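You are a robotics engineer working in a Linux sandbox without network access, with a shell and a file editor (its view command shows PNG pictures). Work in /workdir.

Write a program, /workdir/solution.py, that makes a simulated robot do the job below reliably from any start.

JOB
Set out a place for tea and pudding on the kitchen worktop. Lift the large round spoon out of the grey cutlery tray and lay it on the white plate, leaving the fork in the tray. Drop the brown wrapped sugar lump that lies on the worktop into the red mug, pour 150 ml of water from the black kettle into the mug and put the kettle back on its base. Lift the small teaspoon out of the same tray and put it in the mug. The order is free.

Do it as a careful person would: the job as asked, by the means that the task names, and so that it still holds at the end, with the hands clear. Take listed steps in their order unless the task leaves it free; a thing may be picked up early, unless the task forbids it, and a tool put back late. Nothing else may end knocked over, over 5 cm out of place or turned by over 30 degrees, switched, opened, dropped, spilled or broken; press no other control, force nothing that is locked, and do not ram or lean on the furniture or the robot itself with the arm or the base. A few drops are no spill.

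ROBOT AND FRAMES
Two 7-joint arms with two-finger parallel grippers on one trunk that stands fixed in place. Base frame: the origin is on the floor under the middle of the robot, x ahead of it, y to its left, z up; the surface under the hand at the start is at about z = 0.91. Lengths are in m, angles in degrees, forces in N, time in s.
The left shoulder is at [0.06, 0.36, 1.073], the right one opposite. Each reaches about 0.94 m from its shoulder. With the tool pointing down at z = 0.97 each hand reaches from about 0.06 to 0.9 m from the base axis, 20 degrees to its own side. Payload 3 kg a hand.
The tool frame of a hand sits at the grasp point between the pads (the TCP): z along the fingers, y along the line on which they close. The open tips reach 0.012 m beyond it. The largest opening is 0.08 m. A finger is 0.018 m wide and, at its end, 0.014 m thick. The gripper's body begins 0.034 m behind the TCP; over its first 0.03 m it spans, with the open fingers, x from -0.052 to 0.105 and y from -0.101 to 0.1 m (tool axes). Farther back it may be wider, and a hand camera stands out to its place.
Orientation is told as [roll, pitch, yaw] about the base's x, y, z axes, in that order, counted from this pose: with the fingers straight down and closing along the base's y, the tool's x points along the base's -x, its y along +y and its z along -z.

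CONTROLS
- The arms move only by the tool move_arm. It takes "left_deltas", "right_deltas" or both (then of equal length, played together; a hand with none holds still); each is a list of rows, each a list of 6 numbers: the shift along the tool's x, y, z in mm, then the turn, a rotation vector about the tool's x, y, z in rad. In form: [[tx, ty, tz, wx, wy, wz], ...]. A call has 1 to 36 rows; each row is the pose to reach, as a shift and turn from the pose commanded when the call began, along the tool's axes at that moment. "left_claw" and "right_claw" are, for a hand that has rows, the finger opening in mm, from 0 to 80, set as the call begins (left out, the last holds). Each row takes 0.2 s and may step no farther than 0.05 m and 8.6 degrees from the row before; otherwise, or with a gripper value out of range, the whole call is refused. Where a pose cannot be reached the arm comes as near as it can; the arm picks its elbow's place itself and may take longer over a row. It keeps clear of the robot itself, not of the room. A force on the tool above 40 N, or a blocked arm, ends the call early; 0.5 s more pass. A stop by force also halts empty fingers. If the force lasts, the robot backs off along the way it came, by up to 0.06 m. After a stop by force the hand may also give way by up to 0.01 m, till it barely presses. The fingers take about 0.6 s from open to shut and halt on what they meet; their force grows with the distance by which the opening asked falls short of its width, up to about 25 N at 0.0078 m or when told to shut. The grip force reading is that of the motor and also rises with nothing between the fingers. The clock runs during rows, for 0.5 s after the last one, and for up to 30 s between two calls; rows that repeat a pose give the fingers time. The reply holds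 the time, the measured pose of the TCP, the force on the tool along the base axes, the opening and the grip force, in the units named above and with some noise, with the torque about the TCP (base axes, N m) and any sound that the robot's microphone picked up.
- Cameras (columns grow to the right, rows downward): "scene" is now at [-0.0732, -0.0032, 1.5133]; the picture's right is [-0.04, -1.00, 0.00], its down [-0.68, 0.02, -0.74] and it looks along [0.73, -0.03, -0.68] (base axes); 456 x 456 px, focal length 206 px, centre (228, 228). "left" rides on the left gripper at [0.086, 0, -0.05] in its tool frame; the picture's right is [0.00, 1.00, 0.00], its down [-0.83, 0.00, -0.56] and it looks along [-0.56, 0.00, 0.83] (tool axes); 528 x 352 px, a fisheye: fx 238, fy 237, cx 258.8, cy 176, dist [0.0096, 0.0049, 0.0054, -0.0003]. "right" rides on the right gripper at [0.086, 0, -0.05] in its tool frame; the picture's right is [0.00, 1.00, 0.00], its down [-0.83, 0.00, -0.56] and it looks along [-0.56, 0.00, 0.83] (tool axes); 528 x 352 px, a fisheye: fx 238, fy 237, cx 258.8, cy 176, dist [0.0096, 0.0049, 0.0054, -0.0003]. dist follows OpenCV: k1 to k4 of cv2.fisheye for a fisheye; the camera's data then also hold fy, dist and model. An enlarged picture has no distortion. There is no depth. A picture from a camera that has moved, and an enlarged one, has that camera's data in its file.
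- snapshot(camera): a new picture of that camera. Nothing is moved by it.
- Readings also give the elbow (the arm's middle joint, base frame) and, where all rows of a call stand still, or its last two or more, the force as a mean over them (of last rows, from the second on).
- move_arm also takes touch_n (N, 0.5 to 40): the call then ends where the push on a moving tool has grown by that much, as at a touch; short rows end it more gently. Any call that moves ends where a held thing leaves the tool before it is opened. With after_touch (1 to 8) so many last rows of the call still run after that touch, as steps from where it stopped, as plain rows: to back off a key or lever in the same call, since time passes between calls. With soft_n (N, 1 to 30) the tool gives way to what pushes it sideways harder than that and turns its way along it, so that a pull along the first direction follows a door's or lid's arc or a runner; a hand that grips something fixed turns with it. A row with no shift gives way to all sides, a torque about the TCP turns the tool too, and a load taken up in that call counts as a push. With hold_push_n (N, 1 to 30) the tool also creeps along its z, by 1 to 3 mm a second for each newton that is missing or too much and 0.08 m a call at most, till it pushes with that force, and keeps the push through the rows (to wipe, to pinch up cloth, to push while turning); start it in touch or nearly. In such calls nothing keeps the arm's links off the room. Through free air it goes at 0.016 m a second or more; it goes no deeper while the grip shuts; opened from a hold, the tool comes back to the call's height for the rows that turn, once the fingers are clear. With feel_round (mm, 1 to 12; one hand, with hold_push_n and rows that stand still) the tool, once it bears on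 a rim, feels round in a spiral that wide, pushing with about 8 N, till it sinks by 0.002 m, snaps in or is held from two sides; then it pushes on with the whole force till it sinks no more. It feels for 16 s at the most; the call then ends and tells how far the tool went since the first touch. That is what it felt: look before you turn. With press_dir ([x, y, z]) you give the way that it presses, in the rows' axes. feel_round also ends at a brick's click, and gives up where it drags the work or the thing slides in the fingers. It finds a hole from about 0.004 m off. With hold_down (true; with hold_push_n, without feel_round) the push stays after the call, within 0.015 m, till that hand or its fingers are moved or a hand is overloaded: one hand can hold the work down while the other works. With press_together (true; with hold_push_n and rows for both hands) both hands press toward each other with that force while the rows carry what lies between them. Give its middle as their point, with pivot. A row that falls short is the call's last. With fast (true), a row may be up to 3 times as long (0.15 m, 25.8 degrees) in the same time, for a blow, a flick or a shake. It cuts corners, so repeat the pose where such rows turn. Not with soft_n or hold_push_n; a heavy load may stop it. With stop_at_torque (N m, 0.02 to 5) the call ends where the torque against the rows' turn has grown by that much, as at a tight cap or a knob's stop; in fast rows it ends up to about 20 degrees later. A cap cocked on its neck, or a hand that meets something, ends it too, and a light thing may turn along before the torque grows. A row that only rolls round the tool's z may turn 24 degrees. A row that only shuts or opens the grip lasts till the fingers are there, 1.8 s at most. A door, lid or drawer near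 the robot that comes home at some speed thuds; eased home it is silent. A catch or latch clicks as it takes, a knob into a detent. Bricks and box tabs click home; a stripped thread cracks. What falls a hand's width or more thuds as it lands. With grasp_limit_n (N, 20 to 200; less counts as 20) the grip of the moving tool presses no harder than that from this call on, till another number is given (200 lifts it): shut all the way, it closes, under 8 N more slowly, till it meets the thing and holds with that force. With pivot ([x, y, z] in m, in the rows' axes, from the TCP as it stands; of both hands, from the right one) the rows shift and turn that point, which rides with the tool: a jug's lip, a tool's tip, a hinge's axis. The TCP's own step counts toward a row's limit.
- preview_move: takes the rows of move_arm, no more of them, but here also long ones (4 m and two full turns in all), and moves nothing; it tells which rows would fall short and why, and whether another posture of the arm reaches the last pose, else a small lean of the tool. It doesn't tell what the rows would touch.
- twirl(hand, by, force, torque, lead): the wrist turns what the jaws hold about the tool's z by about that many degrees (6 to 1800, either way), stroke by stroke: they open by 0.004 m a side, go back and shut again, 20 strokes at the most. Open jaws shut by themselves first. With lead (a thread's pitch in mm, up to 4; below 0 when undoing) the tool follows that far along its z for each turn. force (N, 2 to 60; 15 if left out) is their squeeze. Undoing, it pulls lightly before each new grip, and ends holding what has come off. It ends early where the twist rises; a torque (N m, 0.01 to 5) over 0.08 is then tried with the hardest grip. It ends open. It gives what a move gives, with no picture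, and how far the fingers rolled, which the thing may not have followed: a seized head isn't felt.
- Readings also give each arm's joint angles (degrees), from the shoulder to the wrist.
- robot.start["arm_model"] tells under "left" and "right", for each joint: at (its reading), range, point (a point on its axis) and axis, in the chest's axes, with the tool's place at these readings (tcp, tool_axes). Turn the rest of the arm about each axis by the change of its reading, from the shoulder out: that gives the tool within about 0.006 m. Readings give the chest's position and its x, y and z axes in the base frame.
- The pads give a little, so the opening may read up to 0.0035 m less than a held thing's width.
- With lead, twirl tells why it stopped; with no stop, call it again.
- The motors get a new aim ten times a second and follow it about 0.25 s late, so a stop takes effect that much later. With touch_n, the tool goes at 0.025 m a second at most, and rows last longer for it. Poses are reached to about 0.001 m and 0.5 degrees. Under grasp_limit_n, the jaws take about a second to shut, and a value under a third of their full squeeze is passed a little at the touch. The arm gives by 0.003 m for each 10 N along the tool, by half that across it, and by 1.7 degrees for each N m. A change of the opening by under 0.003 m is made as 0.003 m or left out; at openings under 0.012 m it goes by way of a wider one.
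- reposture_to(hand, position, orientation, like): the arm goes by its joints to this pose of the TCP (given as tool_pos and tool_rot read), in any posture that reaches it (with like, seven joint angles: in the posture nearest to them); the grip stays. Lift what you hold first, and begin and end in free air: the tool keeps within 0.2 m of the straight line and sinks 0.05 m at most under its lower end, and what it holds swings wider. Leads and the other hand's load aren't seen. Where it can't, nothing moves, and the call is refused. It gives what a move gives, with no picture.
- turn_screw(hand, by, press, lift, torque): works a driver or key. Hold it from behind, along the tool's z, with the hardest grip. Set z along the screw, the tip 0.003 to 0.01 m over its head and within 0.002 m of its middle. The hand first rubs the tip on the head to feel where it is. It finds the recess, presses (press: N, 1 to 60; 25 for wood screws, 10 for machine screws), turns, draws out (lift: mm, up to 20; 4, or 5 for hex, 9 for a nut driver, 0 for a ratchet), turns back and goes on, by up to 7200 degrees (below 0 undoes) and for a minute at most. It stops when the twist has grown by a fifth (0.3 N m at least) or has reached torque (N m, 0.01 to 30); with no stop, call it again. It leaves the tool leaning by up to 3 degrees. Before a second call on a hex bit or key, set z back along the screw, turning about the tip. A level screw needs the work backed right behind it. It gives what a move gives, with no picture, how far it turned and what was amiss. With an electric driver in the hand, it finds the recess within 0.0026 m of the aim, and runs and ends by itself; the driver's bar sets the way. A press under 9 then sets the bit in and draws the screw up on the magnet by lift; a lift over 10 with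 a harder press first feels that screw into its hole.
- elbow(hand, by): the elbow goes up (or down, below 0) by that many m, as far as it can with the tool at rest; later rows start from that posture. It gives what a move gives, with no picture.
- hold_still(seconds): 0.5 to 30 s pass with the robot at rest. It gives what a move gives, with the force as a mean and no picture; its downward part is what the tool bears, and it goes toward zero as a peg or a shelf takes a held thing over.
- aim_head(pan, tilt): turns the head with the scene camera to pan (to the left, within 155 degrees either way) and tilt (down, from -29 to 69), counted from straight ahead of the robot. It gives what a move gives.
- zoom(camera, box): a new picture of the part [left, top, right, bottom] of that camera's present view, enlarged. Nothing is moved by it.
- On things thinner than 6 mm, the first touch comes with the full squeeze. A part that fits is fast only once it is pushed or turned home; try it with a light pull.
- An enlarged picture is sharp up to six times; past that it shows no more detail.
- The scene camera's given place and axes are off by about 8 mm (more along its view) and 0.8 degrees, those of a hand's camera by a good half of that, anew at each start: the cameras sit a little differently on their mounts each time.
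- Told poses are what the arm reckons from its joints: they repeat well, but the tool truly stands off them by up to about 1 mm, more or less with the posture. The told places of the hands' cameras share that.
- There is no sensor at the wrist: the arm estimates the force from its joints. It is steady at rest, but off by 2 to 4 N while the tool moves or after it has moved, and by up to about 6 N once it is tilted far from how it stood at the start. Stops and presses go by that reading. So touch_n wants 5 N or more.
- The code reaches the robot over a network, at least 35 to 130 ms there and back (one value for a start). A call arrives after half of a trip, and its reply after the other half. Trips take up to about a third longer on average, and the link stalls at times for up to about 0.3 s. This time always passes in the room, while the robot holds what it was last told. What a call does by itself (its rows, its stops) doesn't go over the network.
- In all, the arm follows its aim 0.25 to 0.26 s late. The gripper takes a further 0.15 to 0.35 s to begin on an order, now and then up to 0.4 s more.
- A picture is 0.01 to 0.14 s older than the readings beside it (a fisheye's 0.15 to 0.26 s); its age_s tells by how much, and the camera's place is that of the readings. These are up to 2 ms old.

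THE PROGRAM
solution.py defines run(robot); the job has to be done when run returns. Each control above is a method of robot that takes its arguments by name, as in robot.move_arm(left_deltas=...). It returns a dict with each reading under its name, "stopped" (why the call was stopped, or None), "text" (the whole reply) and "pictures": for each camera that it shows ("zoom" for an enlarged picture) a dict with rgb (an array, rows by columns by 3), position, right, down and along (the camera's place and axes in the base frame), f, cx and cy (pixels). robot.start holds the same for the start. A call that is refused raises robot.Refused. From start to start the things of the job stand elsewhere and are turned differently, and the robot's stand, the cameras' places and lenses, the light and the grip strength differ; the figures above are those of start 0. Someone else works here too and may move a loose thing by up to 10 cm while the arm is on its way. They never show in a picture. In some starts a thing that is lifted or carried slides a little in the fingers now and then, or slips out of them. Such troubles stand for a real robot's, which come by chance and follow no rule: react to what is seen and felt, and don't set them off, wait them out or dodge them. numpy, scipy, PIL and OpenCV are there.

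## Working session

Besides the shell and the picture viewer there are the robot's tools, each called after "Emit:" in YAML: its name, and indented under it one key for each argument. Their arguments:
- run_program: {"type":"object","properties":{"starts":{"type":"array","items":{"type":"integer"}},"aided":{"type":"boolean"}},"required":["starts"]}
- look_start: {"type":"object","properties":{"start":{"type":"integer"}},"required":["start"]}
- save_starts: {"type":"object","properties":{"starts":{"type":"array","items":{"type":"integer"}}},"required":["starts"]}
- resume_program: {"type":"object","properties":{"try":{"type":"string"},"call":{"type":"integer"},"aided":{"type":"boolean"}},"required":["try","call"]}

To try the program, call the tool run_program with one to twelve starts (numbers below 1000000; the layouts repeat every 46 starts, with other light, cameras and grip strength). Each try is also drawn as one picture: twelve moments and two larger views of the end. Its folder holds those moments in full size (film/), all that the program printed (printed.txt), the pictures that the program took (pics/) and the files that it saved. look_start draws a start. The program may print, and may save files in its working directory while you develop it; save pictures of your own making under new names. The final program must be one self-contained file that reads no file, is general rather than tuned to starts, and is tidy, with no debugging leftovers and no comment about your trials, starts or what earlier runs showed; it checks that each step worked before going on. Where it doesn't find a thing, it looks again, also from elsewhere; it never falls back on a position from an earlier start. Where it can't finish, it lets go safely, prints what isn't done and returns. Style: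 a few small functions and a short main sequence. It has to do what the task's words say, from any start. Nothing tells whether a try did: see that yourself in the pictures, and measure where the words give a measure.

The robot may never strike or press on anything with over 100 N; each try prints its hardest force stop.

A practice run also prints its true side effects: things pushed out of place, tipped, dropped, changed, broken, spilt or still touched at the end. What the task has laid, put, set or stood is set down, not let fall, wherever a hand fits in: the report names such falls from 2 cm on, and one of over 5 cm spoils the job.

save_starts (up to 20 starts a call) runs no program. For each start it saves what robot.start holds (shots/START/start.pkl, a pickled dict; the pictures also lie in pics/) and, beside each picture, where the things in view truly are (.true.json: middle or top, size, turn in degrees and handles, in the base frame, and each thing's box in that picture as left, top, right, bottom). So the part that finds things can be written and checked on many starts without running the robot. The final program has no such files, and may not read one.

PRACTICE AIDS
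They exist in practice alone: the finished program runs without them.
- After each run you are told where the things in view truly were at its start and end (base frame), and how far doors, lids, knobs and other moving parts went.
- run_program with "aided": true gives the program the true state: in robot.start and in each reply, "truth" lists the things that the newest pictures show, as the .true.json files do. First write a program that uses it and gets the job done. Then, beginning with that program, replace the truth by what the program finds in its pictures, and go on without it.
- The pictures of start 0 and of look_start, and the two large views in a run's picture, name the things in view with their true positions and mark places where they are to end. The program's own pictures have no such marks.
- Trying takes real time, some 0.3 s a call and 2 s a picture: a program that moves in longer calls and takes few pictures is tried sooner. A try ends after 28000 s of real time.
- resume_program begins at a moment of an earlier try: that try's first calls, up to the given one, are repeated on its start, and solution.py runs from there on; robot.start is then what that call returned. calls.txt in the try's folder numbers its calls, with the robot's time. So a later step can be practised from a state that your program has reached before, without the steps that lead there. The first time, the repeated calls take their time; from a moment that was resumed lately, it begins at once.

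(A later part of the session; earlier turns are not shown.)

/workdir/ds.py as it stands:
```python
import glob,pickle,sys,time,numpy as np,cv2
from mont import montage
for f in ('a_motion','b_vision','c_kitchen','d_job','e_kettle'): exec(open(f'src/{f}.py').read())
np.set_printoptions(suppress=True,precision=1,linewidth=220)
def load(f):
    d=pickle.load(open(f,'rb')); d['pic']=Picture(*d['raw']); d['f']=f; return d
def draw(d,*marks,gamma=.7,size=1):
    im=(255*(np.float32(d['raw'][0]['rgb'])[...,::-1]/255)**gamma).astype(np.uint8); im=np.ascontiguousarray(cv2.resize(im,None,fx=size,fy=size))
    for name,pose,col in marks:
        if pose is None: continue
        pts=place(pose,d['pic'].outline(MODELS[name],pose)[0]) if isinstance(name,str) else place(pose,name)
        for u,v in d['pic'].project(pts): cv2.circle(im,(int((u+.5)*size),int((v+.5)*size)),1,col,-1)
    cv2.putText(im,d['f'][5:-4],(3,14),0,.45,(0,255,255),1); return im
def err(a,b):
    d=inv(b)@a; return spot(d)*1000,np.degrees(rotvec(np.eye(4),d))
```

Emit:
run_program:
  starts: [322,323,324,325,326,327,328,329,330,331,332,333]

```text
start 322: the program ran to its end; ended at 638 s after 366 calls; force stops 0; side effects: none; picture: runs/059_start322/film.png
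truly, at the start (base frame, m): spoon middle [0.6, 0.225, 0.917], turned 0.0 degrees; side plate middle [0.606, 0.036, 0.921], turned 86.0 degrees; wrapped sugar lump middle [0.443, -0.183, 0.916], turned 79.0 degrees; mug middle [0.684, -0.275, 0.956], turned 120.0 degrees; kettle middle [0.866, -0.064, 1.03], turned -78.0 degrees; teaspoon middle [0.6, 0.315, 0.917], turned 0.0 degrees; kettle lid middle [0.861, -0.039, 1.136], turned to -0.0 degrees (shut 0.0, open 82.0); kettle switch middle [0.78, -0.107, 0.948], turned to 0.0 degrees (shut 0.0, open 14.0)
truly, at the end (base frame, m): spoon middle [0.599, 0.047, 0.934], turned -99.0 degrees; side plate middle [0.606, 0.036, 0.921], turned 86.0 degrees; mug middle [0.687, -0.282, 0.956], turned 130.0 degrees; kettle middle [0.833, -0.019, 1.03], turned 155.0 degrees
truly, parts that move: kettle lid turns from 0 (shut) to 82 (open) degrees: -0 at the start, -0 to -0 on the way, -0 at the end; kettle switch turns from 0 (shut) to 14 (open) degrees: 0 at the start, 0 to 0 on the way, 0 at the end; cutlery drawer slides from 0 (shut) to 420 (open) mm: 0 at the start, 0 to 0 on the way, 0 at the end; portion drawer slides from 0 (shut) to 420 (open) mm: 0 at the start, 0 to 0 on the way, 0 at the end; dishwasher start key slides from 0 (shut) to 3 (open) mm: -0 at the start, -0 to -0 on the way, -0 at the end; dishwasher rinse key slides from 0 (shut) to 3 (open) mm: -0 at the start, -0 to -0 on the way, -0 at the end; drinks cupboard door turns from 0 (shut) to 105 (open) degrees: 0 at the start, 0 to 0 on the way, 0 at the end; dishwasher quick key slides from 0 (shut) to 3 (open) mm: -0 at the start, -0 to -0 on the way, -0 at the end

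start 323: the program ran to its end; ended at 702 s after 387 calls; force stops 0; side effects: none; picture: runs/059_start323/film.png
truly, at the start (base frame, m): spoon middle [0.45, 0.175, 0.917], turned 0.0 degrees; side plate middle [0.41, -0.01, 0.921], turned 0.0 degrees; wrapped sugar lump middle [0.534, -0.387, 0.916], turned 120.0 degrees; mug middle [0.516, -0.194, 0.956], turned 64.0 degrees; kettle middle [0.716, -0.114, 1.03], turned -78.0 degrees; teaspoon middle [0.45, 0.265, 0.917], turned 0.0 degrees; kettle lid middle [0.711, -0.089, 1.136], turned to -0.0 degrees (shut 0.0, open 82.0); spoon tray middle [0.45, 0.23, 0.925], turned 90.0 degrees; fork middle [0.45, 0.315, 0.917], turned 0.0 degrees; kettle switch middle [0.63, -0.157, 0.948], turned to 0.0 degrees (shut 0.0, open 14.0)
truly, at the end (base frame, m): spoon middle [0.414, -0.001, 0.934], turned -104.0 degrees; side plate middle [0.41, -0.01, 0.921], turned 0.0 degrees; mug middle [0.512, -0.191, 0.956], turned 60.0 degrees; kettle middle [0.681, -0.076, 1.03], turned 164.0 degrees; teaspoon middle [0.499, -0.194, 0.972], turned -49.0 degrees; tap lever middle [0.673, 0.576, 1.064], turned to -0.0 degrees (shut 0.0, open 28.0); kettle lid middle [0.706, -0.083, 1.136], turned to -0.0 degrees (shut 0.0, open 82.0)
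truly, parts that move: kettle lid turns from 0 (shut) to 82 (open) degrees: -0 at the start, -0 to -0 on the way, -0 at the end; kettle switch turns from 0 (shut) to 14 (open) degrees: 0 at the start, 0 to 0 on the way, 0 at the end; tap lever turns from 0 (shut) to 28 (open) degrees: -0 at the start, -0 to -0 on the way, -0 at the end; cutlery drawer slides from 0 (shut) to 420 (open) mm: 0 at the start, 0 to 0 on the way, 0 at the end; portion drawer slides from 0 (shut) to 420 (open) mm: 0 at the start, 0 to 0 on the way, 0 at the end; dishwasher door turns from 0 (shut) to 89 (open) degrees: 0 at the start, 0 to 0 on the way, 0 at the end
the teaspoon has been moved

start 324: the program ran to its end; ended at 636 s after 354 calls; force stops 0; side effects: none; picture: runs/059_start324/film.png
truly, at the start (base frame, m): spoon middle [0.6, 0.125, 0.917], turned 0.0 degrees; side plate middle [0.642, -0.038, 0.921], turned 179.0 degrees; wrapped sugar lump middle [0.49, -0.291, 0.916], turned -145.0 degrees; mug middle [0.678, -0.339, 0.956], turned 142.0 degrees; kettle middle [0.866, -0.164, 1.03], turned -78.0 degrees; teaspoon middle [0.6, 0.215, 0.917], turned 0.0 degrees; spoon tray middle [0.6, 0.18, 0.925], turned 90.0 degrees; fork middle [0.6, 0.265, 0.917], turned 0.0 degrees
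truly, at the end (base frame, m): spoon middle [0.634, -0.027, 0.934], turned -66.0 degrees; side plate middle [0.642, -0.038, 0.921], turned 179.0 degrees; mug middle [0.679, -0.34, 0.956], turned 145.0 degrees; kettle middle [0.829, -0.125, 1.03], turned 163.0 degrees; teaspoon middle [0.699, -0.359, 0.971], turned 111.0 degrees; dishwasher power key middle [0.448, 0.393, 0.835], slid to -0.0 (shut 0.0, open 0.003)
truly, parts that move: dishwasher power key slides from 0 (shut) to 3 (open) mm: -0 at the start, -0 to -0 on the way, -0 at the end; kettle switch turns from 0 (shut) to 14 (open) degrees: 0 at the start, 0 to 0 on the way, 0 at the end; kettle lid turns from 0 (shut) to 82 (open) degrees: -0 at the start, -0 to -0 on the way, -0 at the end; cutlery drawer slides from 0 (shut) to 420 (open) mm: 0 at the start, 0 to 0 on the way, 0 at the end; portion drawer slides from 0 (shut) to 420 (open) mm: 0 at the start, 0 to 0 on the way, 0 at the end; dishwasher start key slides from 0 (shut) to 3 (open) mm: -0 at the start, -0 to -0 on the way, -0 at the end; dishwasher rinse key slides from 0 (shut) to 3 (open) mm: -0 at the start, -0 to -0 on the way, -0 at the end; dishwasher quick key slides from 0 (shut) to 3 (open) mm: -0 at the start, -0 to -0 on the way, -0 at the end

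start 325: the program ran to its end; ended at 770 s after 419 calls; force stops 0; side effects: none; picture: runs/059_start325/film.png
truly, at the start (base frame, m): spoon middle [0.6, 0.325, 0.917], turned 0.0 degrees; side plate middle [0.632, 0.149, 0.921], turned 86.0 degrees; wrapped sugar lump middle [0.604, -0.182, 0.916], turned -59.0 degrees; mug middle [0.697, -0.254, 0.956], turned -117.0 degrees; kettle middle [0.866, 0.036, 1.03], turned -78.0 degrees; teaspoon middle [0.6, 0.415, 0.917], turned 0.0 degrees; spoon tray middle [0.6, 0.38, 0.925], turned 90.0 degrees; fork middle [0.6, 0.465, 0.917], turned 0.0 degrees; kettle lid middle [0.861, 0.061, 1.136], turned to -0.0 degrees (shut 0.0, open 82.0)
truly, at the end (base frame, m): spoon middle [0.624, 0.16, 0.934], turned -66.0 degrees; side plate middle [0.632, 0.149, 0.921], turned 86.0 degrees; mug middle [0.703, -0.243, 0.956], turned -110.0 degrees; kettle middle [0.823, 0.075, 1.035], turned 167.0 degrees; teaspoon middle [0.714, -0.233, 0.97], turned 114.0 degrees
truly, parts that move: kettle lid turns from 0 (shut) to 82 (open) degrees: -0 at the start, -0 to -0 on the way, -0 at the end; drinks cupboard door turns from 0 (shut) to 105 (open) degrees: 0 at the start, 0 to 0 on the way, 0 at the end; kettle switch turns from 0 (shut) to 14 (open) degrees: 0 at the start, 0 to 0 on the way, 0 at the end; cutlery drawer slides from 0 (shut) to 420 (open) mm: 0 at the start, 0 to 0 on the way, 0 at the end; portion drawer slides from 0 (shut) to 420 (open) mm: 0 at the start, 0 to 0 on the way, 0 at the end; dishwasher start key slides from 0 (shut) to 3 (open) mm: -0 at the start, -0 to -0 on the way, -0 at the end; dishwasher rinse key slides from 0 (shut) to 3 (open) mm: -0 at the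 start, -0 to -0 on the way, -0 at the end; dishwasher quick key slides from 0 (shut) to 3 (open) mm: -0 at the start, -0 to -0 on the way, -0 at the end

start 326: the program ran to its end; ended at 652 s after 358 calls; force stops 0; side effects: none; picture: runs/059_start326/film.png
truly, at the start (base frame, m): spoon middle [0.5, 0.125, 0.917], turned 0.0 degrees; side plate middle [0.53, -0.067, 0.921], turned 77.0 degrees; wrapped sugar lump middle [0.631, -0.447, 0.916], turned 41.0 degrees; mug middle [0.52, -0.276, 0.956], turned -43.0 degrees; kettle middle [0.766, -0.164, 1.03], turned -78.0 degrees; teaspoon middle [0.5, 0.215, 0.917], turned 0.0 degrees; kettle lid middle [0.761, -0.139, 1.136], turned to -0.0 degrees (shut 0.0, open 82.0); kettle switch middle [0.68, -0.207, 0.948], turned to 0.0 degrees (shut 0.0, open 14.0); spoon tray middle [0.5, 0.18, 0.925], turned 90.0 degrees
truly, at the end (base frame, m): spoon middle [0.533, -0.079, 0.934], turned 122.0 degrees; side plate middle [0.53, -0.067, 0.921], turned 77.0 degrees; mug middle [0.517, -0.276, 0.956], turned -46.0 degrees; kettle middle [0.731, -0.118, 1.03], turned 151.0 degrees; teaspoon middle [0.5, -0.27, 0.97], turned 55.0 degrees; tap lever middle [0.723, 0.526, 1.064], turned to -0.0 degrees (shut 0.0, open 28.0)
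truly, parts that move: kettle lid turns from 0 (shut) to 82 (open) degrees: -0 at the start, -0 to -0 on the way, -0 at the end; kettle switch turns from 0 (shut) to 14 (open) degrees: 0 at the start, 0 to 0 on the way, 0 at the end; tap lever turns from 0 (shut) to 28 (open) degrees: -0 at the start, -0 to -0 on the way, -0 at the end; cutlery drawer slides from 0 (shut) to 420 (open) mm: 0 at the start, 0 to 0 on the way, 0 at the end; portion drawer slides from 0 (shut) to 420 (open) mm: 0 at the start, 0 to 0 on the way, 0 at the end; dishwasher rinse key slides from 0 (shut) to 3 (open) mm: -0 at the start, -0 to -0 on the way, -0 at the end; dishwasher quick key slides from 0 (shut) to 3 (open) mm: -0 at the start, -0 to -0 on the way, -0 at the end; dishwasher eco key slides from 0 (shut) to 3 (open) mm: -0 at the start, -0 to -0 on the way, -0 at the end
the sugar has been moved

start 327: the program ran to its end; ended at 708 s after 379 calls; force stops 0; side effects: none; picture: runs/059_start327/film.png
truly, at the start (base frame, m): spoon middle [0.5, -0.075, 0.917], turned 0.0 degrees; side plate middle [0.417, -0.27, 0.921], turned -87.0 degrees; wrapped sugar lump middle [0.531, -0.409, 0.916], turned -159.0 degrees; mug middle [0.542, -0.634, 0.956], turned 106.0 degrees; kettle middle [0.766, -0.364, 1.03], turned -78.0 degrees; teaspoon middle [0.5, 0.015, 0.917], turned 0.0 degrees; spoon tray middle [0.5, -0.02, 0.925], turned 90.0 degrees; fork middle [0.5, 0.065, 0.917], turned 0.0 degrees
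truly, at the end (base frame, m): spoon middle [0.42, -0.256, 0.933], turned -117.0 degrees; side plate middle [0.417, -0.27, 0.921], turned -87.0 degrees; mug middle [0.56, -0.616, 0.956], turned 84.0 degrees; kettle middle [0.75, -0.305, 1.03], turned 112.0 degrees; kettle base top [0.76, -0.335, 0.927], turned 0.0 degrees
truly, parts that move: kettle lid turns from 0 (shut) to 82 (open) degrees: -0 at the start, -0 to -0 on the way, -0 at the end; kettle switch turns from 0 (shut) to 14 (open) degrees: 0 at the start, 0 to 0 on the way, 0 at the end; cutlery drawer slides from 0 (shut) to 420 (open) mm: 0 at the start, 0 to 0 on the way, 0 at the end; portion drawer slides from 0 (shut) to 420 (open) mm: 0 at the start, 0 to 0 on the way, 0 at the end; dishwasher start key slides from 0 (shut) to 3 (open) mm: -0 at the start, -0 to -0 on the way, -0 at the end; dishwasher rinse key slides from 0 (shut) to 3 (open) mm: -0 at the start, -0 to -0 on the way, -0 at the end; dishwasher quick key slides from 0 (shut) to 3 (open) mm: -0 at the start, -0 to -0 on the way, -0 at the end; dishwasher eco key slides from 0 (shut) to 3 (open) mm: -0 at the start, -0 to -0 on the way, -0 at the end

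start 328: the program ran to its end; ended at 620 s after 337 calls; force stops 0; side effects: none; picture: runs/059_start328/film.png
truly, at the start (base frame, m): spoon middle [0.407, 0.583, 0.917], turned 45.0 degrees; side plate middle [0.506, 0.411, 0.921], turned 54.0 degrees; wrapped sugar lump middle [0.861, 0.208, 0.916], turned 156.0 degrees; mug middle [0.705, 0.114, 0.956], turned 129.0 degrees; kettle middle [0.799, 0.567, 1.03], turned -33.0 degrees; teaspoon middle [0.343, 0.647, 0.917], turned 45.0 degrees; spoon tray middle [0.368, 0.622, 0.925], turned 135.0 degrees
truly, at the end (base frame, m): spoon middle [0.504, 0.417, 0.934], turned -62.0 degrees; side plate middle [0.506, 0.411, 0.921], turned 54.0 degrees; mug middle [0.703, 0.113, 0.956], turned 127.0 degrees; kettle middle [0.754, 0.56, 1.03], turned -132.0 degrees; teaspoon middle [0.717, 0.09, 0.97], turned 111.0 degrees; spoon tray middle [0.368, 0.622, 0.925], turned 135.0 degrees; fork middle [0.308, 0.682, 0.917], turned 45.0 degrees
truly, parts that move: cutlery drawer slides from 0 (shut) to 420 (open) mm: 0 at the start, 0 to 0 on the way, 0 at the end; kettle switch turns from 0 (shut) to 14 (open) degrees: 0 at the start, 0 to 0 on the way, 0 at the end; portion drawer slides from 0 (shut) to 420 (open) mm: 0 at the start, 0 to 0 on the way, 0 at the end; fridge door turns from 0 (shut) to 105 (open) degrees: 0 at the start, 0 to 0 on the way, 0 at the end; kettle lid turns from 0 (shut) to 82 (open) degrees: -0 at the start, -0 to -0 on the way, -0 at the end; dishwasher start key slides from 0 (shut) to 3 (open) mm: -0 at the start, -0 to -0 on the way, -0 at the end; dishwasher rinse key slides from 0 (shut) to 3 (open) mm: -0 at the start, -0 to -0 on the way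, -0 at the end; dishwasher quick key slides from 0 (shut) to 3 (open) mm: -0 at the start, -0 to -0 on the way, -0 at the end

start 329: the program ran to its end; ended at 622 s after 352 calls; force stops 0; side effects: none; picture: runs/059_start329/film.png
truly, at the start (base frame, m): spoon middle [0.65, 0.275, 0.917], turned 0.0 degrees; side plate middle [0.595, 0.065, 0.921], turned 85.0 degrees; wrapped sugar lump middle [0.807, -0.28, 0.916], turned -115.0 degrees; mug middle [0.646, -0.203, 0.956], turned -167.0 degrees; kettle middle [0.916, -0.014, 1.03], turned -78.0 degrees; teaspoon middle [0.65, 0.365, 0.917], turned 0.0 degrees; spoon tray middle [0.65, 0.33, 0.925], turned 90.0 degrees; kettle lid middle [0.911, 0.011, 1.136], turned to -0.0 degrees (shut 0.0, open 82.0); fork middle [0.65, 0.415, 0.917], turned 0.0 degrees
truly, at the end (base frame, m): spoon middle [0.669, 0.072, 0.933], turned -111.0 degrees; side plate middle [0.663, 0.058, 0.921], turned 84.0 degrees; mug middle [0.649, -0.205, 0.956], turned -159.0 degrees; kettle middle [0.888, 0.025, 1.03], turned 161.0 degrees; kettle base top [0.91, 0.015, 0.927], turned 0.0 degrees; teaspoon middle [0.663, -0.207, 0.97], turned 73.0 degrees
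truly, parts that move: kettle lid turns from 0 (shut) to 82 (open) degrees: -0 at the start, -0 to -0 on the way, -0 at the end; kettle switch turns from 0 (shut) to 14 (open) degrees: 0 at the start, 0 to 0 on the way, 0 at the end; cutlery drawer slides from 0 (shut) to 420 (open) mm: 0 at the start, 0 to 0 on the way, 0 at the end; portion drawer slides from 0 (shut) to 420 (open) mm: 0 at the start, 0 to 0 on the way, 0 at the end; dishwasher start key slides from 0 (shut) to 3 (open) mm: -0 at the start, -0 to -0 on the way, -0 at the end; dishwasher rinse key slides from 0 (shut) to 3 (open) mm: -0 at the start, -0 to -0 on the way, -0 at the end; dishwasher quick key slides from 0 (shut) to 3 (open) mm: -0 at the start, -0 to -0 on the way, -0 at the end; dishwasher eco key slides from 0 (shut) to 3 (open) mm: -0 at the start, -0 to -0 on the way, -0 at the end

start 330: the program ran to its end; ended at 700 s after 400 calls; force stops 0; side effects: none; picture: runs/059_start330/film.png
truly, at the start (base frame, m): spoon middle [0.55, 0.225, 0.917], turned 0.0 degrees; side plate middle [0.519, -0.031, 0.921], turned 71.0 degrees; wrapped sugar lump middle [0.582, -0.193, 0.916], turned -134.0 degrees; mug middle [0.619, -0.328, 0.956], turned -137.0 degrees; kettle middle [0.816, -0.064, 1.03], turned -78.0 degrees; teaspoon middle [0.55, 0.315, 0.917], turned 0.0 degrees; kettle lid middle [0.811, -0.039, 1.136], turned to -0.0 degrees (shut 0.0, open 82.0); kettle switch middle [0.73, -0.107, 0.948], turned to 0.0 degrees (shut 0.0, open 14.0); spoon tray middle [0.55, 0.28, 0.925], turned 90.0 degrees; fork middle [0.55, 0.365, 0.917], turned 0.0 degrees
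truly, at the end (base frame, m): spoon middle [0.521, -0.016, 0.933], turned -99.0 degrees; side plate middle [0.519, -0.031, 0.921], turned 71.0 degrees; mug middle [0.617, -0.303, 0.956], turned -137.0 degrees; kettle middle [0.78, -0.029, 1.03], turned 168.0 degrees; teaspoon middle [0.63, -0.27, 0.976], turned -113.0 degrees; dishwasher power key middle [0.398, 0.493, 0.835], slid to -0.0 (shut 0.0, open 0.003); dishwasher eco key middle [0.398, 0.45, 0.835], slid to -0.0 (shut 0.0, open 0.003); fork middle [0.55, 0.364, 0.917], turned 0.0 degrees; dishwasher quick key middle [0.398, 0.412, 0.835], slid to -0.0 (shut 0.0, open 0.003)
truly, parts that move: kettle lid turns from 0 (shut) to 82 (open) degrees: -0 at the start, -0 to -0 on the way, -0 at the end; kettle switch turns from 0 (shut) to 14 (open) degrees: 0 at the start, 0 to 0 on the way, 0 at the end; dishwasher power key slides from 0 (shut) to 3 (open) mm: -0 at the start, -0 to -0 on the way, -0 at the end; dishwasher eco key slides from 0 (shut) to 3 (open) mm: -0 at the start, -0 to -0 on the way, -0 at the end; dishwasher quick key slides from 0 (shut) to 3 (open) mm: -0 at the start, -0 to -0 on the way, -0 at the end; cutlery drawer slides from 0 (shut) to 420 (open) mm: 0 at the start, 0 to 0 on the way, 0 at the end; portion drawer slides from 0 (shut) to 420 (open) mm: 0 at the start, 0 to 0 on the way, 0 at the end; dishwasher start key slides from 0 (shut) to 3 (open) mm: -0 at the start, -0 to -0 on the way, -0 at the end
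stopped in row 4 (left hand): the held thing left the tool; the commanded pose is now the measured one
stopped in row 4 (right hand): the held thing left the tool; the commanded pose is now the measured one

start 331: the program ran to its end; ended at 685 s after 384 calls; force stops 0; side effects: none; picture: runs/059_start331/film.png
truly, at the start (base frame, m): spoon middle [0.45, -0.025, 0.917], turned 0.0 degrees; side plate middle [0.373, -0.199, 0.921], turned 94.0 degrees; wrapped sugar lump middle [0.524, -0.612, 0.916], turned 96.0 degrees; mug middle [0.356, -0.409, 0.956], turned 40.0 degrees; kettle middle [0.716, -0.314, 1.03], turned -78.0 degrees; teaspoon middle [0.45, 0.065, 0.917], turned 0.0 degrees; spoon tray middle [0.45, 0.03, 0.925], turned 90.0 degrees; kettle lid middle [0.711, -0.289, 1.136], turned to -0.0 degrees (shut 0.0, open 82.0)
truly, at the end (base frame, m): spoon middle [0.365, -0.205, 0.934], turned 64.0 degrees; side plate middle [0.373, -0.199, 0.921], turned 94.0 degrees; mug middle [0.357, -0.41, 0.956], turned 39.0 degrees; kettle middle [0.683, -0.271, 1.03], turned 144.0 degrees; teaspoon middle [0.332, -0.417, 0.972], turned -22.0 degrees; tap lever middle [0.673, 0.376, 1.064], turned to -0.0 degrees (shut 0.0, open 28.0); dish cloth middle [0.658, 0.455, 0.997], its own corners [[0.683, 0.42, 0.944], [0.648, 0.506, 0.957], [0.629, 0.501, 0.958], [0.661, 0.414, 0.945]], 20% lying open
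truly, parts that move: kettle lid turns from 0 (shut) to 82 (open) degrees: -0 at the start, -0 to -0 on the way, -0 at the end; tap lever turns from 0 (shut) to 28 (open) degrees: -0 at the start, -0 to -0 on the way, -0 at the end; kettle switch turns from 0 (shut) to 14 (open) degrees: 0 at the start, 0 to 0 on the way, 0 at the end; cutlery drawer slides from 0 (shut) to 420 (open) mm: 0 at the start, 0 to 0 on the way, 0 at the end; portion drawer slides from 0 (shut) to 420 (open) mm: 0 at the start, 0 to 0 on the way, 0 at the end; dishwasher start key slides from 0 (shut) to 3 (open) mm: -0 at the start, -0 to -0 on the way, -0 at the end; dishwasher rinse key slides from 0 (shut) to 3 (open) mm: -0 at the start, -0 to -0 on the way, -0 at the end; dishwasher quick key slides from 0 (shut) to 3 (open) mm: -0 at the start, -0 to -0 on the way, -0 at the end

start 332: the program ran to its end; ended at 671 s after 377 calls; force stops 0; side effects: none; picture: runs/059_start332/film.png
truly, at the start (base frame, m): spoon middle [0.6, 0.225, 0.917], turned 0.0 degrees; side plate middle [0.507, -0.014, 0.921], turned -173.0 degrees; wrapped sugar lump middle [0.487, -0.281, 0.916], turned 178.0 degrees; mug middle [0.733, -0.286, 0.956], turned -135.0 degrees; kettle middle [0.866, -0.064, 1.03], turned -78.0 degrees; teaspoon middle [0.6, 0.315, 0.917], turned 0.0 degrees; kettle lid middle [0.861, -0.039, 1.136], turned to -0.0 degrees (shut 0.0, open 82.0); kettle switch middle [0.78, -0.107, 0.948], turned to 0.0 degrees (shut 0.0, open 14.0); spoon tray middle [0.6, 0.28, 0.925], turned 90.0 degrees; fork middle [0.6, 0.365, 0.917], turned 0.0 degrees
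truly, at the end (base frame, m): spoon middle [0.549, 0.021, 0.933], turned 69.0 degrees; side plate middle [0.554, 0.038, 0.921], turned -172.0 degrees; mug middle [0.738, -0.281, 0.956], turned -133.0 degrees; kettle middle [0.83, -0.034, 1.03], turned 172.0 degrees; teaspoon middle [0.754, -0.276, 0.971], turned 103.0 degrees
truly, parts that move: kettle lid turns from 0 (shut) to 82 (open) degrees: -0 at the start, -0 to -0 on the way, -0 at the end; kettle switch turns from 0 (shut) to 14 (open) degrees: 0 at the start, 0 to 0 on the way, 0 at the end; cutlery drawer slides from 0 (shut) to 420 (open) mm: 0 at the start, 0 to 0 on the way, 0 at the end; portion drawer slides from 0 (shut) to 420 (open) mm: 0 at the start, 0 to 0 on the way, 0 at the end; dishwasher start key slides from 0 (shut) to 3 (open) mm: -0 at the start, -0 to -0 on the way, -0 at the end; drinks cupboard door turns from 0 (shut) to 105 (open) degrees: 0 at the start, 0 to 0 on the way, 0 at the end; tap lever turns from 0 (shut) to 28 (open) degrees: -0 at the start, -0 to -0 on the way, -0 at the end; dishwasher rinse key slides from 0 (shut) to 3 (open) mm: -0 at the start, -0 to -0 on the way, -0 at the end

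start 333: the program ran to its end; ended at 677 s after 387 calls; force stops 0; side effects: none; picture: runs/059_start333/film.png
truly, at the start (base frame, m): spoon middle [0.6, 0.225, 0.917], turned 0.0 degrees; side plate middle [0.587, 0.025, 0.921], turned -13.0 degrees; wrapped sugar lump middle [0.659, -0.228, 0.916], turned 178.0 degrees; mug middle [0.542, -0.3, 0.956], turned 27.0 degrees; kettle middle [0.866, -0.064, 1.03], turned -78.0 degrees; teaspoon middle [0.6, 0.315, 0.917], turned 0.0 degrees; spoon tray middle [0.6, 0.28, 0.925], turned 90.0 degrees; fork middle [0.6, 0.365, 0.917], turned 0.0 degrees; kettle lid middle [0.861, -0.039, 1.136], turned to -0.0 degrees (shut 0.0, open 82.0)
truly, at the end (base frame, m): spoon middle [0.589, 0.037, 0.934], turned -98.0 degrees; side plate middle [0.587, 0.025, 0.921], turned -13.0 degrees; mug middle [0.637, -0.281, 0.956], turned 33.0 degrees; kettle middle [0.832, -0.022, 1.03], turned 152.0 degrees; kettle base top [0.86, -0.035, 0.927], turned 0.0 degrees; teaspoon middle [0.626, -0.301, 0.971], turned 95.0 degrees
truly, parts that move: kettle lid turns from 0 (shut) to 82 (open) degrees: -0 at the start, -0 to -0 on the way, -0 at the end; kettle switch turns from 0 (shut) to 14 (open) degrees: 0 at the start, 0 to 0 on the way, 0 at the end; cutlery drawer slides from 0 (shut) to 420 (open) mm: 0 at the start, 0 to 0 on the way, 0 at the end; portion drawer slides from 0 (shut) to 420 (open) mm: 0 at the start, 0 to 0 on the way, 0 at the end; plate cupboard door turns from 0 (shut) to 95 (open) degrees: 0 at the start, 0 to 0 on the way, 0 at the end; dishwasher start key slides from 0 (shut) to 3 (open) mm: -0 at the start, -0 to -0 on the way, -0 at the end; dishwasher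 rinse key slides from 0 (shut) to 3 (open) mm: -0 at the start, -0 to -0 on the way, -0 at the end; tap lever turns from 0 (shut) to 28 (open) degrees: -0 at the start, -0 to -0 on the way, -0 at the end
the mug has been moved
```

```bash
cd /workdir && cmp solution.py mine/final_v3.py && ls runs | tail -14 && for d in runs/059_*; do echo "== $d"; cat $d/printed.txt; done; cat chk.py
```

```text
057_start320
057_start321
059_start322
059_start323
059_start324
059_start325
059_start326
059_start327
059_start328
059_start329
059_start330
059_start331
059_start332
059_start333
== runs/059_start322
== runs/059_start323
the teaspoon has been moved
== runs/059_start324
== runs/059_start325
== runs/059_start326
the sugar has been moved
== runs/059_start327
== runs/059_start328
== runs/059_start329
== runs/059_start330
stopped in row 4 (left hand): the held thing left the tool; the commanded pose is now the measured one
stopped in row 4 (right hand): the held thing left the tool; the commanded pose is now the measured one
== runs/059_start331
== runs/059_start332
== runs/059_start333
the mug has been moved
from ds import *
import json,os
import ds; ds.log=lambda *a:None
def raw(f):
    d=json.load(open(f[:-4]+'.json')); d['rgb']=cv2.imread(f)[...,::-1]; return d
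NOM=frame(Rotation.from_matrix(np.transpose([(0,1,0),(-.8274,0,-.5616),(-.5616,0,.8274)])).as_matrix(),(.086,0,-.05))
def under(p,z,px=None):
    c=p.camera; ray=c[:3,:3]@(np.r_[(px-p.centre)/p.focus,1] if px is not None else (inv(NOM)@CAMERA)[:3,2]); return spot(c)+ray*(z-spot(c)[2])/ray[2]
def top(p,mug,half,n=300):
    x,y=np.mgrid[-half:half:n*1j,-half:half:n*1j]
    return np.ascontiguousarray(np.uint8(255*(np.nan_to_num(p.sample(p.rgb,place(shift(*spot(mug)),np.stack([-x,-y,0*x+RIM],-1))))[...,::-1]/255)**.65))
rows=[]
for run in [r for a in sys.argv[1:] for r in sorted(glob.glob(f'runs/{a}*'))]:
    fs=sorted(glob.glob(run+'/pics/*.png')); C={}
    for h in ('left','right'):
        d=raw(run+f'/pics/000_{h}.png'); C[h]=correction(d,'pads',Picture(d).camera@inv(NOM),(0.012,0.012,0.014,1.5))
    zs=[i for i,f in enumerate(fs) if 'zoom' in f and 'scene' not in fs[i-1]]; V=[]; ims=[]
    for i in zs[-4:]:
        p=Picture(raw(fs[i]),C[fs[i-1].split('_')[-1][:-4]]); pt=under(p,TOP+RIM,np.array(p.rgb.shape[1::-1])/2)
        mug=scan(p,'mug',shift(*pt[:2],TOP),(.05,.05),.001)[0]; mug=fit([p],'mug',mug,(.003,.003))[0]; mug=fit([p],'mug',mug,(.001,.001),depth=.001)[0]
        try: V.append(round(water(p,mug)))
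        except Failed: V.append(-1)
    if zs:
        im=np.ascontiguousarray(np.uint8(255*(np.float32(raw(fs[i])['rgb'])[...,::-1]/255)**.65))
        for u,v in p.project(place(mug,ring(.0346,.007+150/3760)[0][::3])): cv2.circle(im,(int(u),int(v)),1,(0,255,0),-1)
        ims.append(cv2.resize(im,(300,300),interpolation=cv2.INTER_AREA))
    else: ims.append(np.zeros((300,300,3),np.uint8))
    tops=[]
    for f in fs[zs[-1] if zs else 0:]:
        h=f.split('_')[-1][:-4]
        if h not in C: continue
        p=Picture(raw(f),C[h]); pt=under(p,TOP+.07)
        if not .19<np.linalg.norm(pt-spot(p.camera))<.275 or np.nanmax(np.r_[0,p.sample(p.features['red'],place(shift(*pt),np.array([ring(r,.02)[0] for r in (.03,.038,.046)]))).ravel()])<1: continue
        mug,sc=locate(p,'mug',pt,.02)
        if sc>.5: tops.append(top(p,mug,.085))
    ims+=[tops[0],tops[-1]] if tops else [0*ims[0]]*2
    im=np.hstack(ims); cv2.putText(im,f'{run[5:]} {V}',(3,14),0,.5,(0,255,255),1); rows.append(cv2.resize(im,None,fx=.85,fy=.85,interpolation=cv2.INTER_AREA)); print(run,V,len(zs),'dips',flush=True)
while len(rows)%2: rows.append(0*rows[0])
cv2.imwrite('mine/chk.png',np.vstack([np.hstack(rows[i:i+2]) for i in range(0,len(rows),2)]))
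```

```bash
cd /workdir && export OMP_NUM_THREADS=1 OPENBLAS_NUM_THREADS=1 && time python3 chk.py 059; nproc
```

```text
runs/059_start322 [77, 107, 137, 149] 9 dips
runs/059_start323 [98, 124, 141, 149] 10 dips
runs/059_start324 [85, 124, 141, 149] 10 dips
runs/059_start325 [143, 145, 145, 145] 16 dips
runs/059_start326 [77, 113, 139, 145] 10 dips
runs/059_start327 [96, 132, 141, 154] 10 dips
runs/059_start328 [75, 113, 135, 145] 10 dips
runs/059_start329 [100, 132, 145, 149] 11 dips
runs/059_start330 [64, 100, 135, 149] 9 dips
runs/059_start331 [73, 103, 133, 147] 10 dips
runs/059_start332 [79, 115, 139, 147] 10 dips
runs/059_start333 [81, 111, 133, 150] 10 dips
1
real	0m37.948s
user	0m37.306s
sys	0m0.276s
```

View /workdir/mine/chk.png

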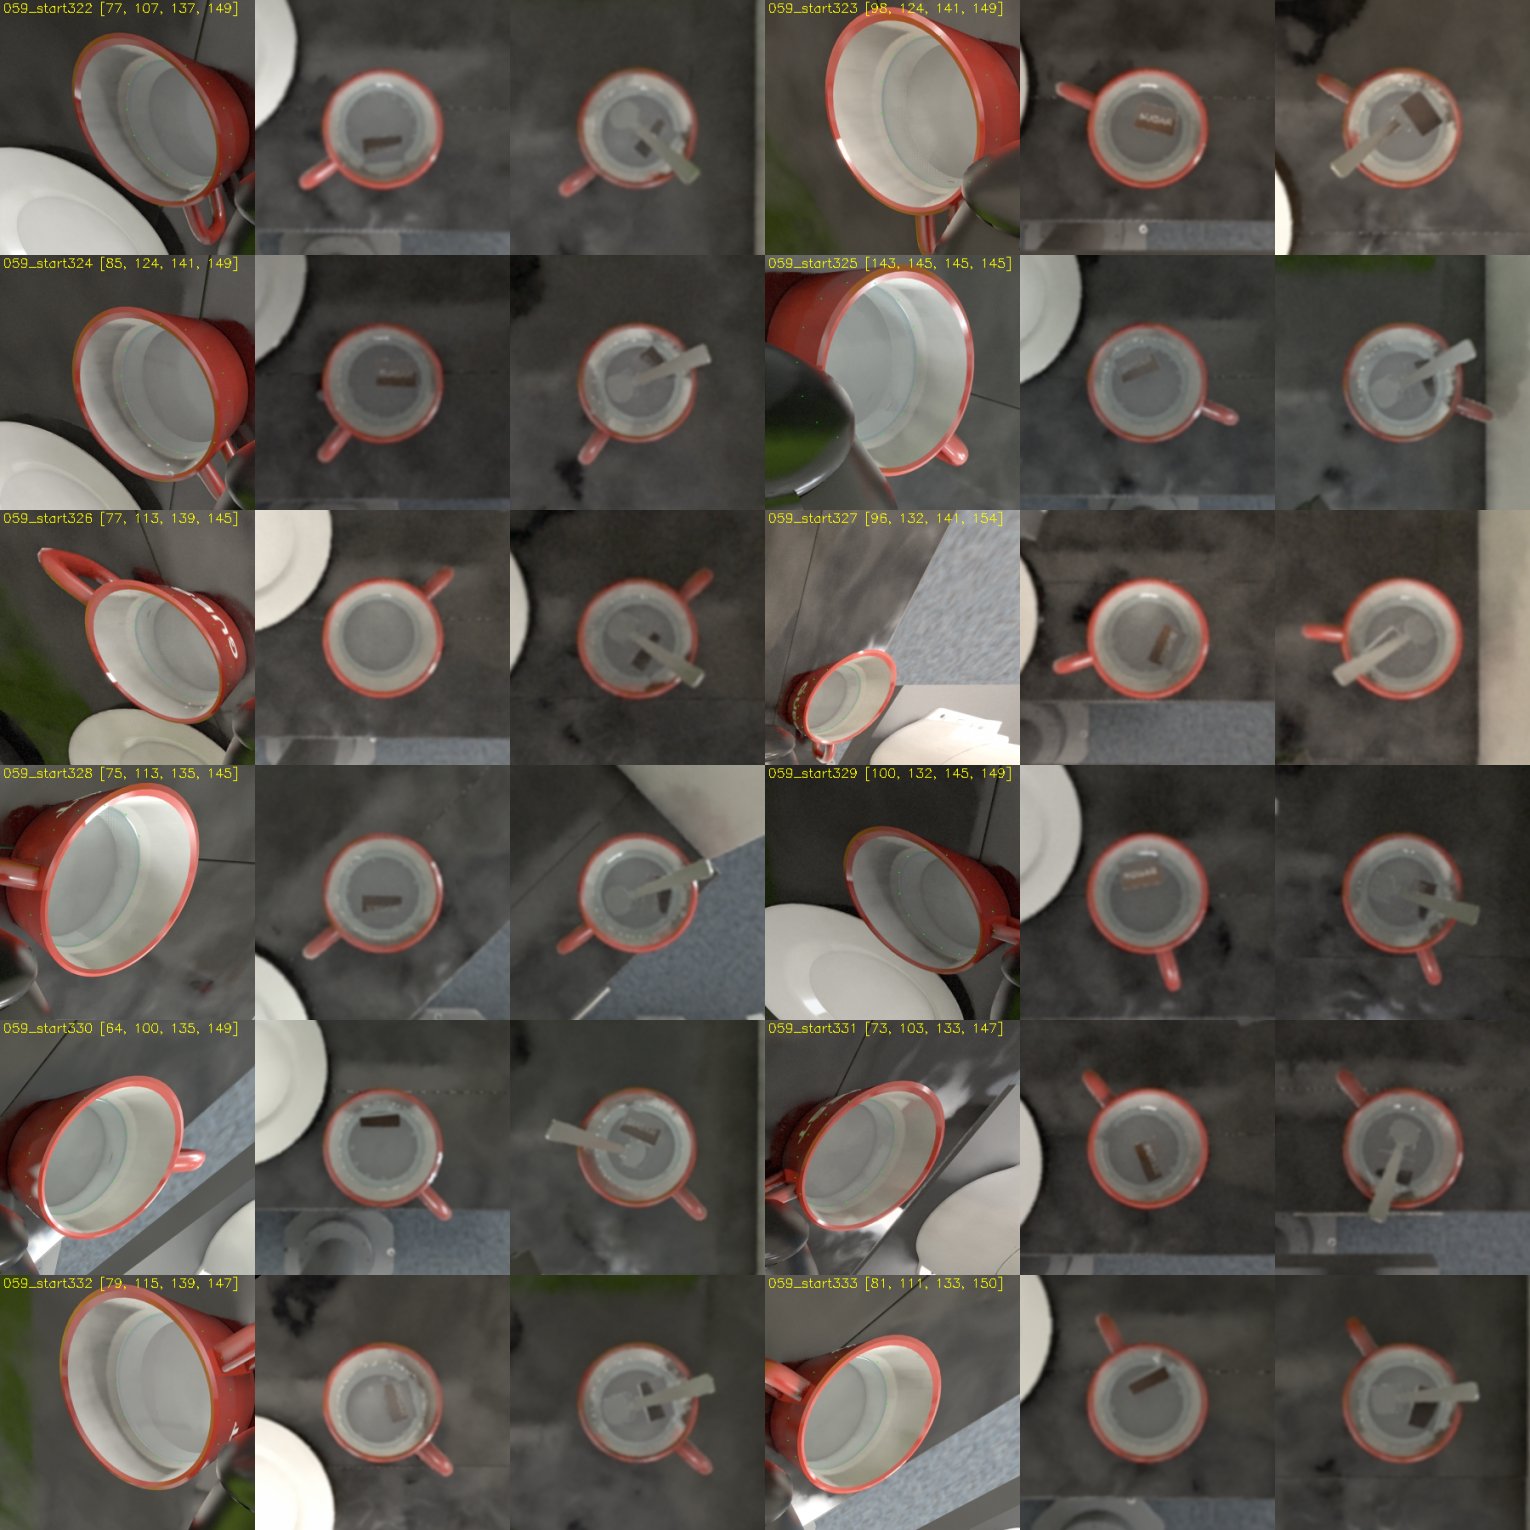

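```bash
cd /workdir && ls runs/059_start325 runs/059_start325/film && ls runs/059_start325/pics | grep png | tr '\n' ' ' && cut -c1-170 runs/059_start325/calls.txt | sed -n 1,300p
```

```text
runs/059_start325:
calls.txt
film
film.png
pics
printed.txt
solution.py

runs/059_start325/film:
00_0s.png
01_30s.png
02_58s.png
03_110s.png
04_145s.png
05_215s.png
06_265s.png
07_368s.png
08_460s.png
09_612s.png
10_683s.png
11_770s.png
000_left.png 000_right.png 000_scene.png 002_left.png 004_right.png 006_scene.png 018_scene.png 020_scene.png 021_zoom.png 031_right.png 037_right.png 041_right.png 048_right.png 056_right.png 061_right.png 066_right.png 091_left.png 103_right.png 124_left.png 129_left.png 135_scene.png 136_zoom.png 148_right.png 152_right.png 157_right.png 159_right.png 160_zoom.png 166_right.png 168_right.png 169_zoom.png 174_right.png 177_right.png 178_zoom.png 183_right.png 185_right.png 186_zoom.png 192_right.png 194_right.png 195_zoom.png 201_right.png 203_right.png 204_zoom.png 209_right.png 212_right.png 213_zoom.png 218_right.png 220_right.png 221_zoom.png 227_right.png 229_right.png 230_zoom.png 235_right.png 237_right.png 238_zoom.png 244_right.png 246_right.png 247_zoom.png 253_right.png 255_right.png 256_zoom.png 261_right.png 263_right.png 264_zoom.png 270_right.png 272_right.png 273_zoom.png 278_right.png 280_right.png 281_zoom.png 287_right.png 289_right.png 290_zoom.png 296_right.png 300_right.png 304_right.png 311_right.png 315_right.png 324_scene.png 325_zoom.png 331_right.png 336_right.png 339_right.png 345_right.png 351_right.png 356_scene.png 357_zoom.png 361_left.png 368_left.png 371_left.png 378_left.png 386_left.png 392_scene.png 393_zoom.png 397_left.png 406_right.png 409_right.png 415_right.png 422_right.png 430_scene.png 431_zoom.png 435_left.png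 440_left.png 443_left.png 449_left.png 460_left.png 1 1.8 s hold_still
2 1.9 s snapshot
3 3.1 s hold_still
4 3.2 s snapshot
5 4.4 s hold_still
6 4.5 s snapshot
7 6.7 s move_arm
8 8.9 s reposture_to
9 11.1 s move_arm
10 14.0 s reposture_to
11 15.7 s reposture_to
12 17.4 s reposture_to
13 19.1 s reposture_to
14 20.3 s reposture_to
15 21.5 s hold_still
16 21.6 s snapshot
17 23.6 s hold_still
18 23.7 s snapshot
19 23.9 s zoom
20 30.2 s reposture_to
21 31.5 s reposture_to
22 32.8 s reposture_to
23 35.1 s reposture_to
24 36.4 s reposture_to
25 38.1 s reposture_to
26 39.2 s hold_still
27 39.4 s snapshot
28 44.4 s reposture_to
29 46.2 s move_arm
30 47.2 s move_arm
31 48.4 s hold_still
32 48.5 s snapshot
33 50.9 s move_arm
34 52.1 s hold_still
35 52.2 s snapshot
36 58.2 s move_arm
37 59.9 s move_arm
38 64.7 s move_arm
39 65.9 s hold_still
40 66.0 s snapshot
41 68.1 s move_arm
42 69.0 s move_arm
43 70.6 s move_arm
44 73.0 s move_arm
45 74.2 s reposture_to
46 75.3 s hold_still
47 75.5 s snapshot
48 78.0 s reposture_to
49 79.8 s reposture_to
50 81.0 s hold_still
51 81.1 s snapshot
52 83.5 s reposture_to
53 85.7 s reposture_to
54 86.8 s hold_still
55 87.0 s snapshot
56 103.2 s reposture_to
57 105.5 s reposture_to
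58 106.8 s reposture_to
59 108.2 s reposture_to
60 109.8 s move_arm
61 112.9 s move_arm
62 114.8 s move_arm
63 120.2 s move_arm
64 122.3 s move_arm
65 124.0 s move_arm
66 125.9 s reposture_to
67 127.8 s reposture_to
68 129.8 s reposture_to
69 132.2 s reposture_to
70 134.5 s reposture_to
71 137.0 s reposture_to
72 140.1 s reposture_to
73 141.7 s reposture_to
74 142.8 s hold_still
75 143.0 s snapshot
76 144.5 s reposture_to
77 146.2 s reposture_to
78 148.7 s reposture_to
79 151.2 s reposture_to
80 152.9 s reposture_to
81 154.4 s reposture_to
82 156.7 s reposture_to
83 158.9 s reposture_to
84 160.1 s hold_still
85 160.2 s snapshot
86 168.2 s reposture_to
87 169.4 s move_arm
88 172.5 s move_arm
89 174.1 s move_arm
90 178.0 s move_arm
91 180.6 s move_arm
92 182.3 s move_arm
93 184.7 s reposture_to
94 186.9 s reposture_to
95 188.8 s reposture_to
96 190.3 s reposture_to
97 193.1 s reposture_to
98 195.4 s reposture_to
99 196.8 s reposture_to
100 199.9 s reposture_to
101 201.1 s hold_still
102 201.2 s snapshot
103 202.7 s reposture_to
104 204.8 s reposture_to
105 205.8 s reposture_to
106 207.0 s hold_still
107 207.2 s snapshot
108 215.0 s reposture_to
109 218.3 s reposture_to
110 219.8 s reposture_to
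111 220.9 s hold_still
112 221.1 s snapshot
113 221.2 s zoom
114 228.1 s reposture_to
115 229.8 s reposture_to
116 231.9 s reposture_to
117 234.0 s reposture_to
118 235.7 s reposture_to
119 237.4 s move_arm
120 240.8 s move_arm
121 242.5 s move_arm
122 243.7 s move_arm
123 244.8 s hold_still
124 245.0 s snapshot
125 249.7 s move_arm
126 250.8 s hold_still
127 251.0 s snapshot
128 261.4 s move_arm
129 264.8 s move_arm
130 265.9 s hold_still
131 266.1 s snapshot
132 267.8 s hold_still
133 267.9 s snapshot
134 268.1 s zoom
135 271.8 s move_arm
136 275.6 s move_arm
137 278.3 s move_arm
138 279.4 s hold_still
139 279.6 s snapshot
140 281.2 s hold_still
141 281.4 s snapshot
142 281.5 s zoom
143 285.0 s move_arm
144 288.6 s move_arm
145 291.3 s move_arm
146 292.4 s hold_still
147 292.6 s snapshot
148 294.3 s hold_still
149 294.4 s snapshot
150 294.6 s zoom
151 298.0 s move_arm
152 301.6 s move_arm
153 304.3 s move_arm
154 305.4 s hold_still
155 305.6 s snapshot
156 307.2 s hold_still
157 307.3 s snapshot
158 307.5 s zoom
159 310.6 s move_arm
160 314.3 s move_arm
161 317.7 s move_arm
162 318.9 s hold_still
163 319.0 s snapshot
164 320.6 s hold_still
165 320.8 s snapshot
166 320.9 s zoom
167 324.1 s move_arm
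168 327.8 s move_arm
169 330.5 s move_arm
170 331.6 s hold_still
171 331.7 s snapshot
172 333.4 s hold_still
173 333.6 s snapshot
174 333.7 s zoom
175 337.0 s move_arm
176 341.1 s move_arm
177 343.7 s move_arm
178 344.9 s hold_still
179 345.0 s snapshot
180 346.6 s hold_still
181 346.8 s snapshot
182 346.9 s zoom
183 350.3 s move_arm
184 354.4 s move_arm
185 357.0 s move_arm
186 358.2 s hold_still
187 358.4 s snapshot
188 360.0 s hold_still
189 360.2 s snapshot
190 360.3 s zoom
191 363.6 s move_arm
192 367.6 s move_arm
193 370.3 s move_arm
194 371.4 s hold_still
195 371.6 s snapshot
196 373.3 s hold_still
197 373.4 s snapshot
198 373.6 s zoom
199 376.7 s move_arm
200 380.8 s move_arm
201 383.4 s move_arm
202 384.6 s hold_still
203 384.7 s snapshot
204 386.4 s hold_still
205 386.5 s snapshot
206 386.6 s zoom
207 389.6 s move_arm
208 393.7 s move_arm
209 396.4 s move_arm
210 397.6 s hold_still
211 397.7 s snapshot
212 399.3 s hold_still
213 399.4 s snapshot
214 399.6 s zoom
215 403.0 s move_arm
216 407.0 s move_arm
217 409.9 s move_arm
218 411.0 s hold_still
219 411.2 s snapshot
220 412.8 s hold_still
221 413.0 s snapshot
222 413.1 s zoom
223 416.4 s move_arm
224 420.5 s move_arm
225 423.1 s move_arm
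226 424.3 s hold_still
227 424.4 s snapshot
228 426.1 s hold_still
229 426.2 s snapshot
230 426.4 s zoom
231 429.7 s move_arm
232 433.8 s move_arm
233 436.4 s move_arm
234 437.6 s hold_still
235 437.7 s snapshot
236 439.4 s hold_still
237 439.5 s snapshot
238 439.7 s zoom
239 442.9 s move_arm
240 446.9 s move_arm
241 449.6 s move_arm
242 450.8 s hold_still
243 450.9 s snapshot
244 452.5 s hold_still
245 452.6 s snapshot
246 452.8 s zoom
247 455.8 s move_arm
248 459.9 s move_arm
249 462.5 s move_arm
250 463.7 s hold_still
251 463.8 s snapshot
252 465.4 s hold_still
253 465.6 s snapshot
254 465.7 s zoom
255 470.7 s move_arm
256 471.6 s reposture_to
257 478.9 s move_arm
258 480.6 s move_arm
259 481.8 s hold_still
260 481.9 s snapshot
261 484.7 s move_arm
262 485.8 s hold_still
263 486.0 s snapshot
264 487.6 s move_arm
265 490.5 s move_arm
266 491.6 s hold_still
267 491.8 s snapshot
268 493.4 s move_arm
269 496.1 s move_arm
270 497.6 s move_arm
271 499.2 s reposture_to
272 501.6 s reposture_to
273 502.7 s hold_still
274 502.9 s snapshot
275 504.8 s reposture_to
276 506.7 s reposture_to
277 507.9 s hold_still
278 508.0 s snapshot
279 515.1 s reposture_to
280 517.3 s reposture_to
281 519.9 s reposture_to
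282 521.5 s reposture_to
283 523.4 s reposture_to
284 525.3 s reposture_to
285 526.4 s hold_still
286 526.5 s snapshot
287 526.7 s zoom
288 530.1 s reposture_to
289 531.6 s reposture_to
290 533.6 s reposture_to
291 535.9 s reposture_to
292 537.1 s hold_still
293 537.2 s snapshot
294 541.2 s reposture_to
295 543.7 s move_arm
296 544.5 s move_arm
297 545.7 s hold_still
298 545.8 s snapshot
299 547.5 s move_arm
300 548.7 s hold_still
```

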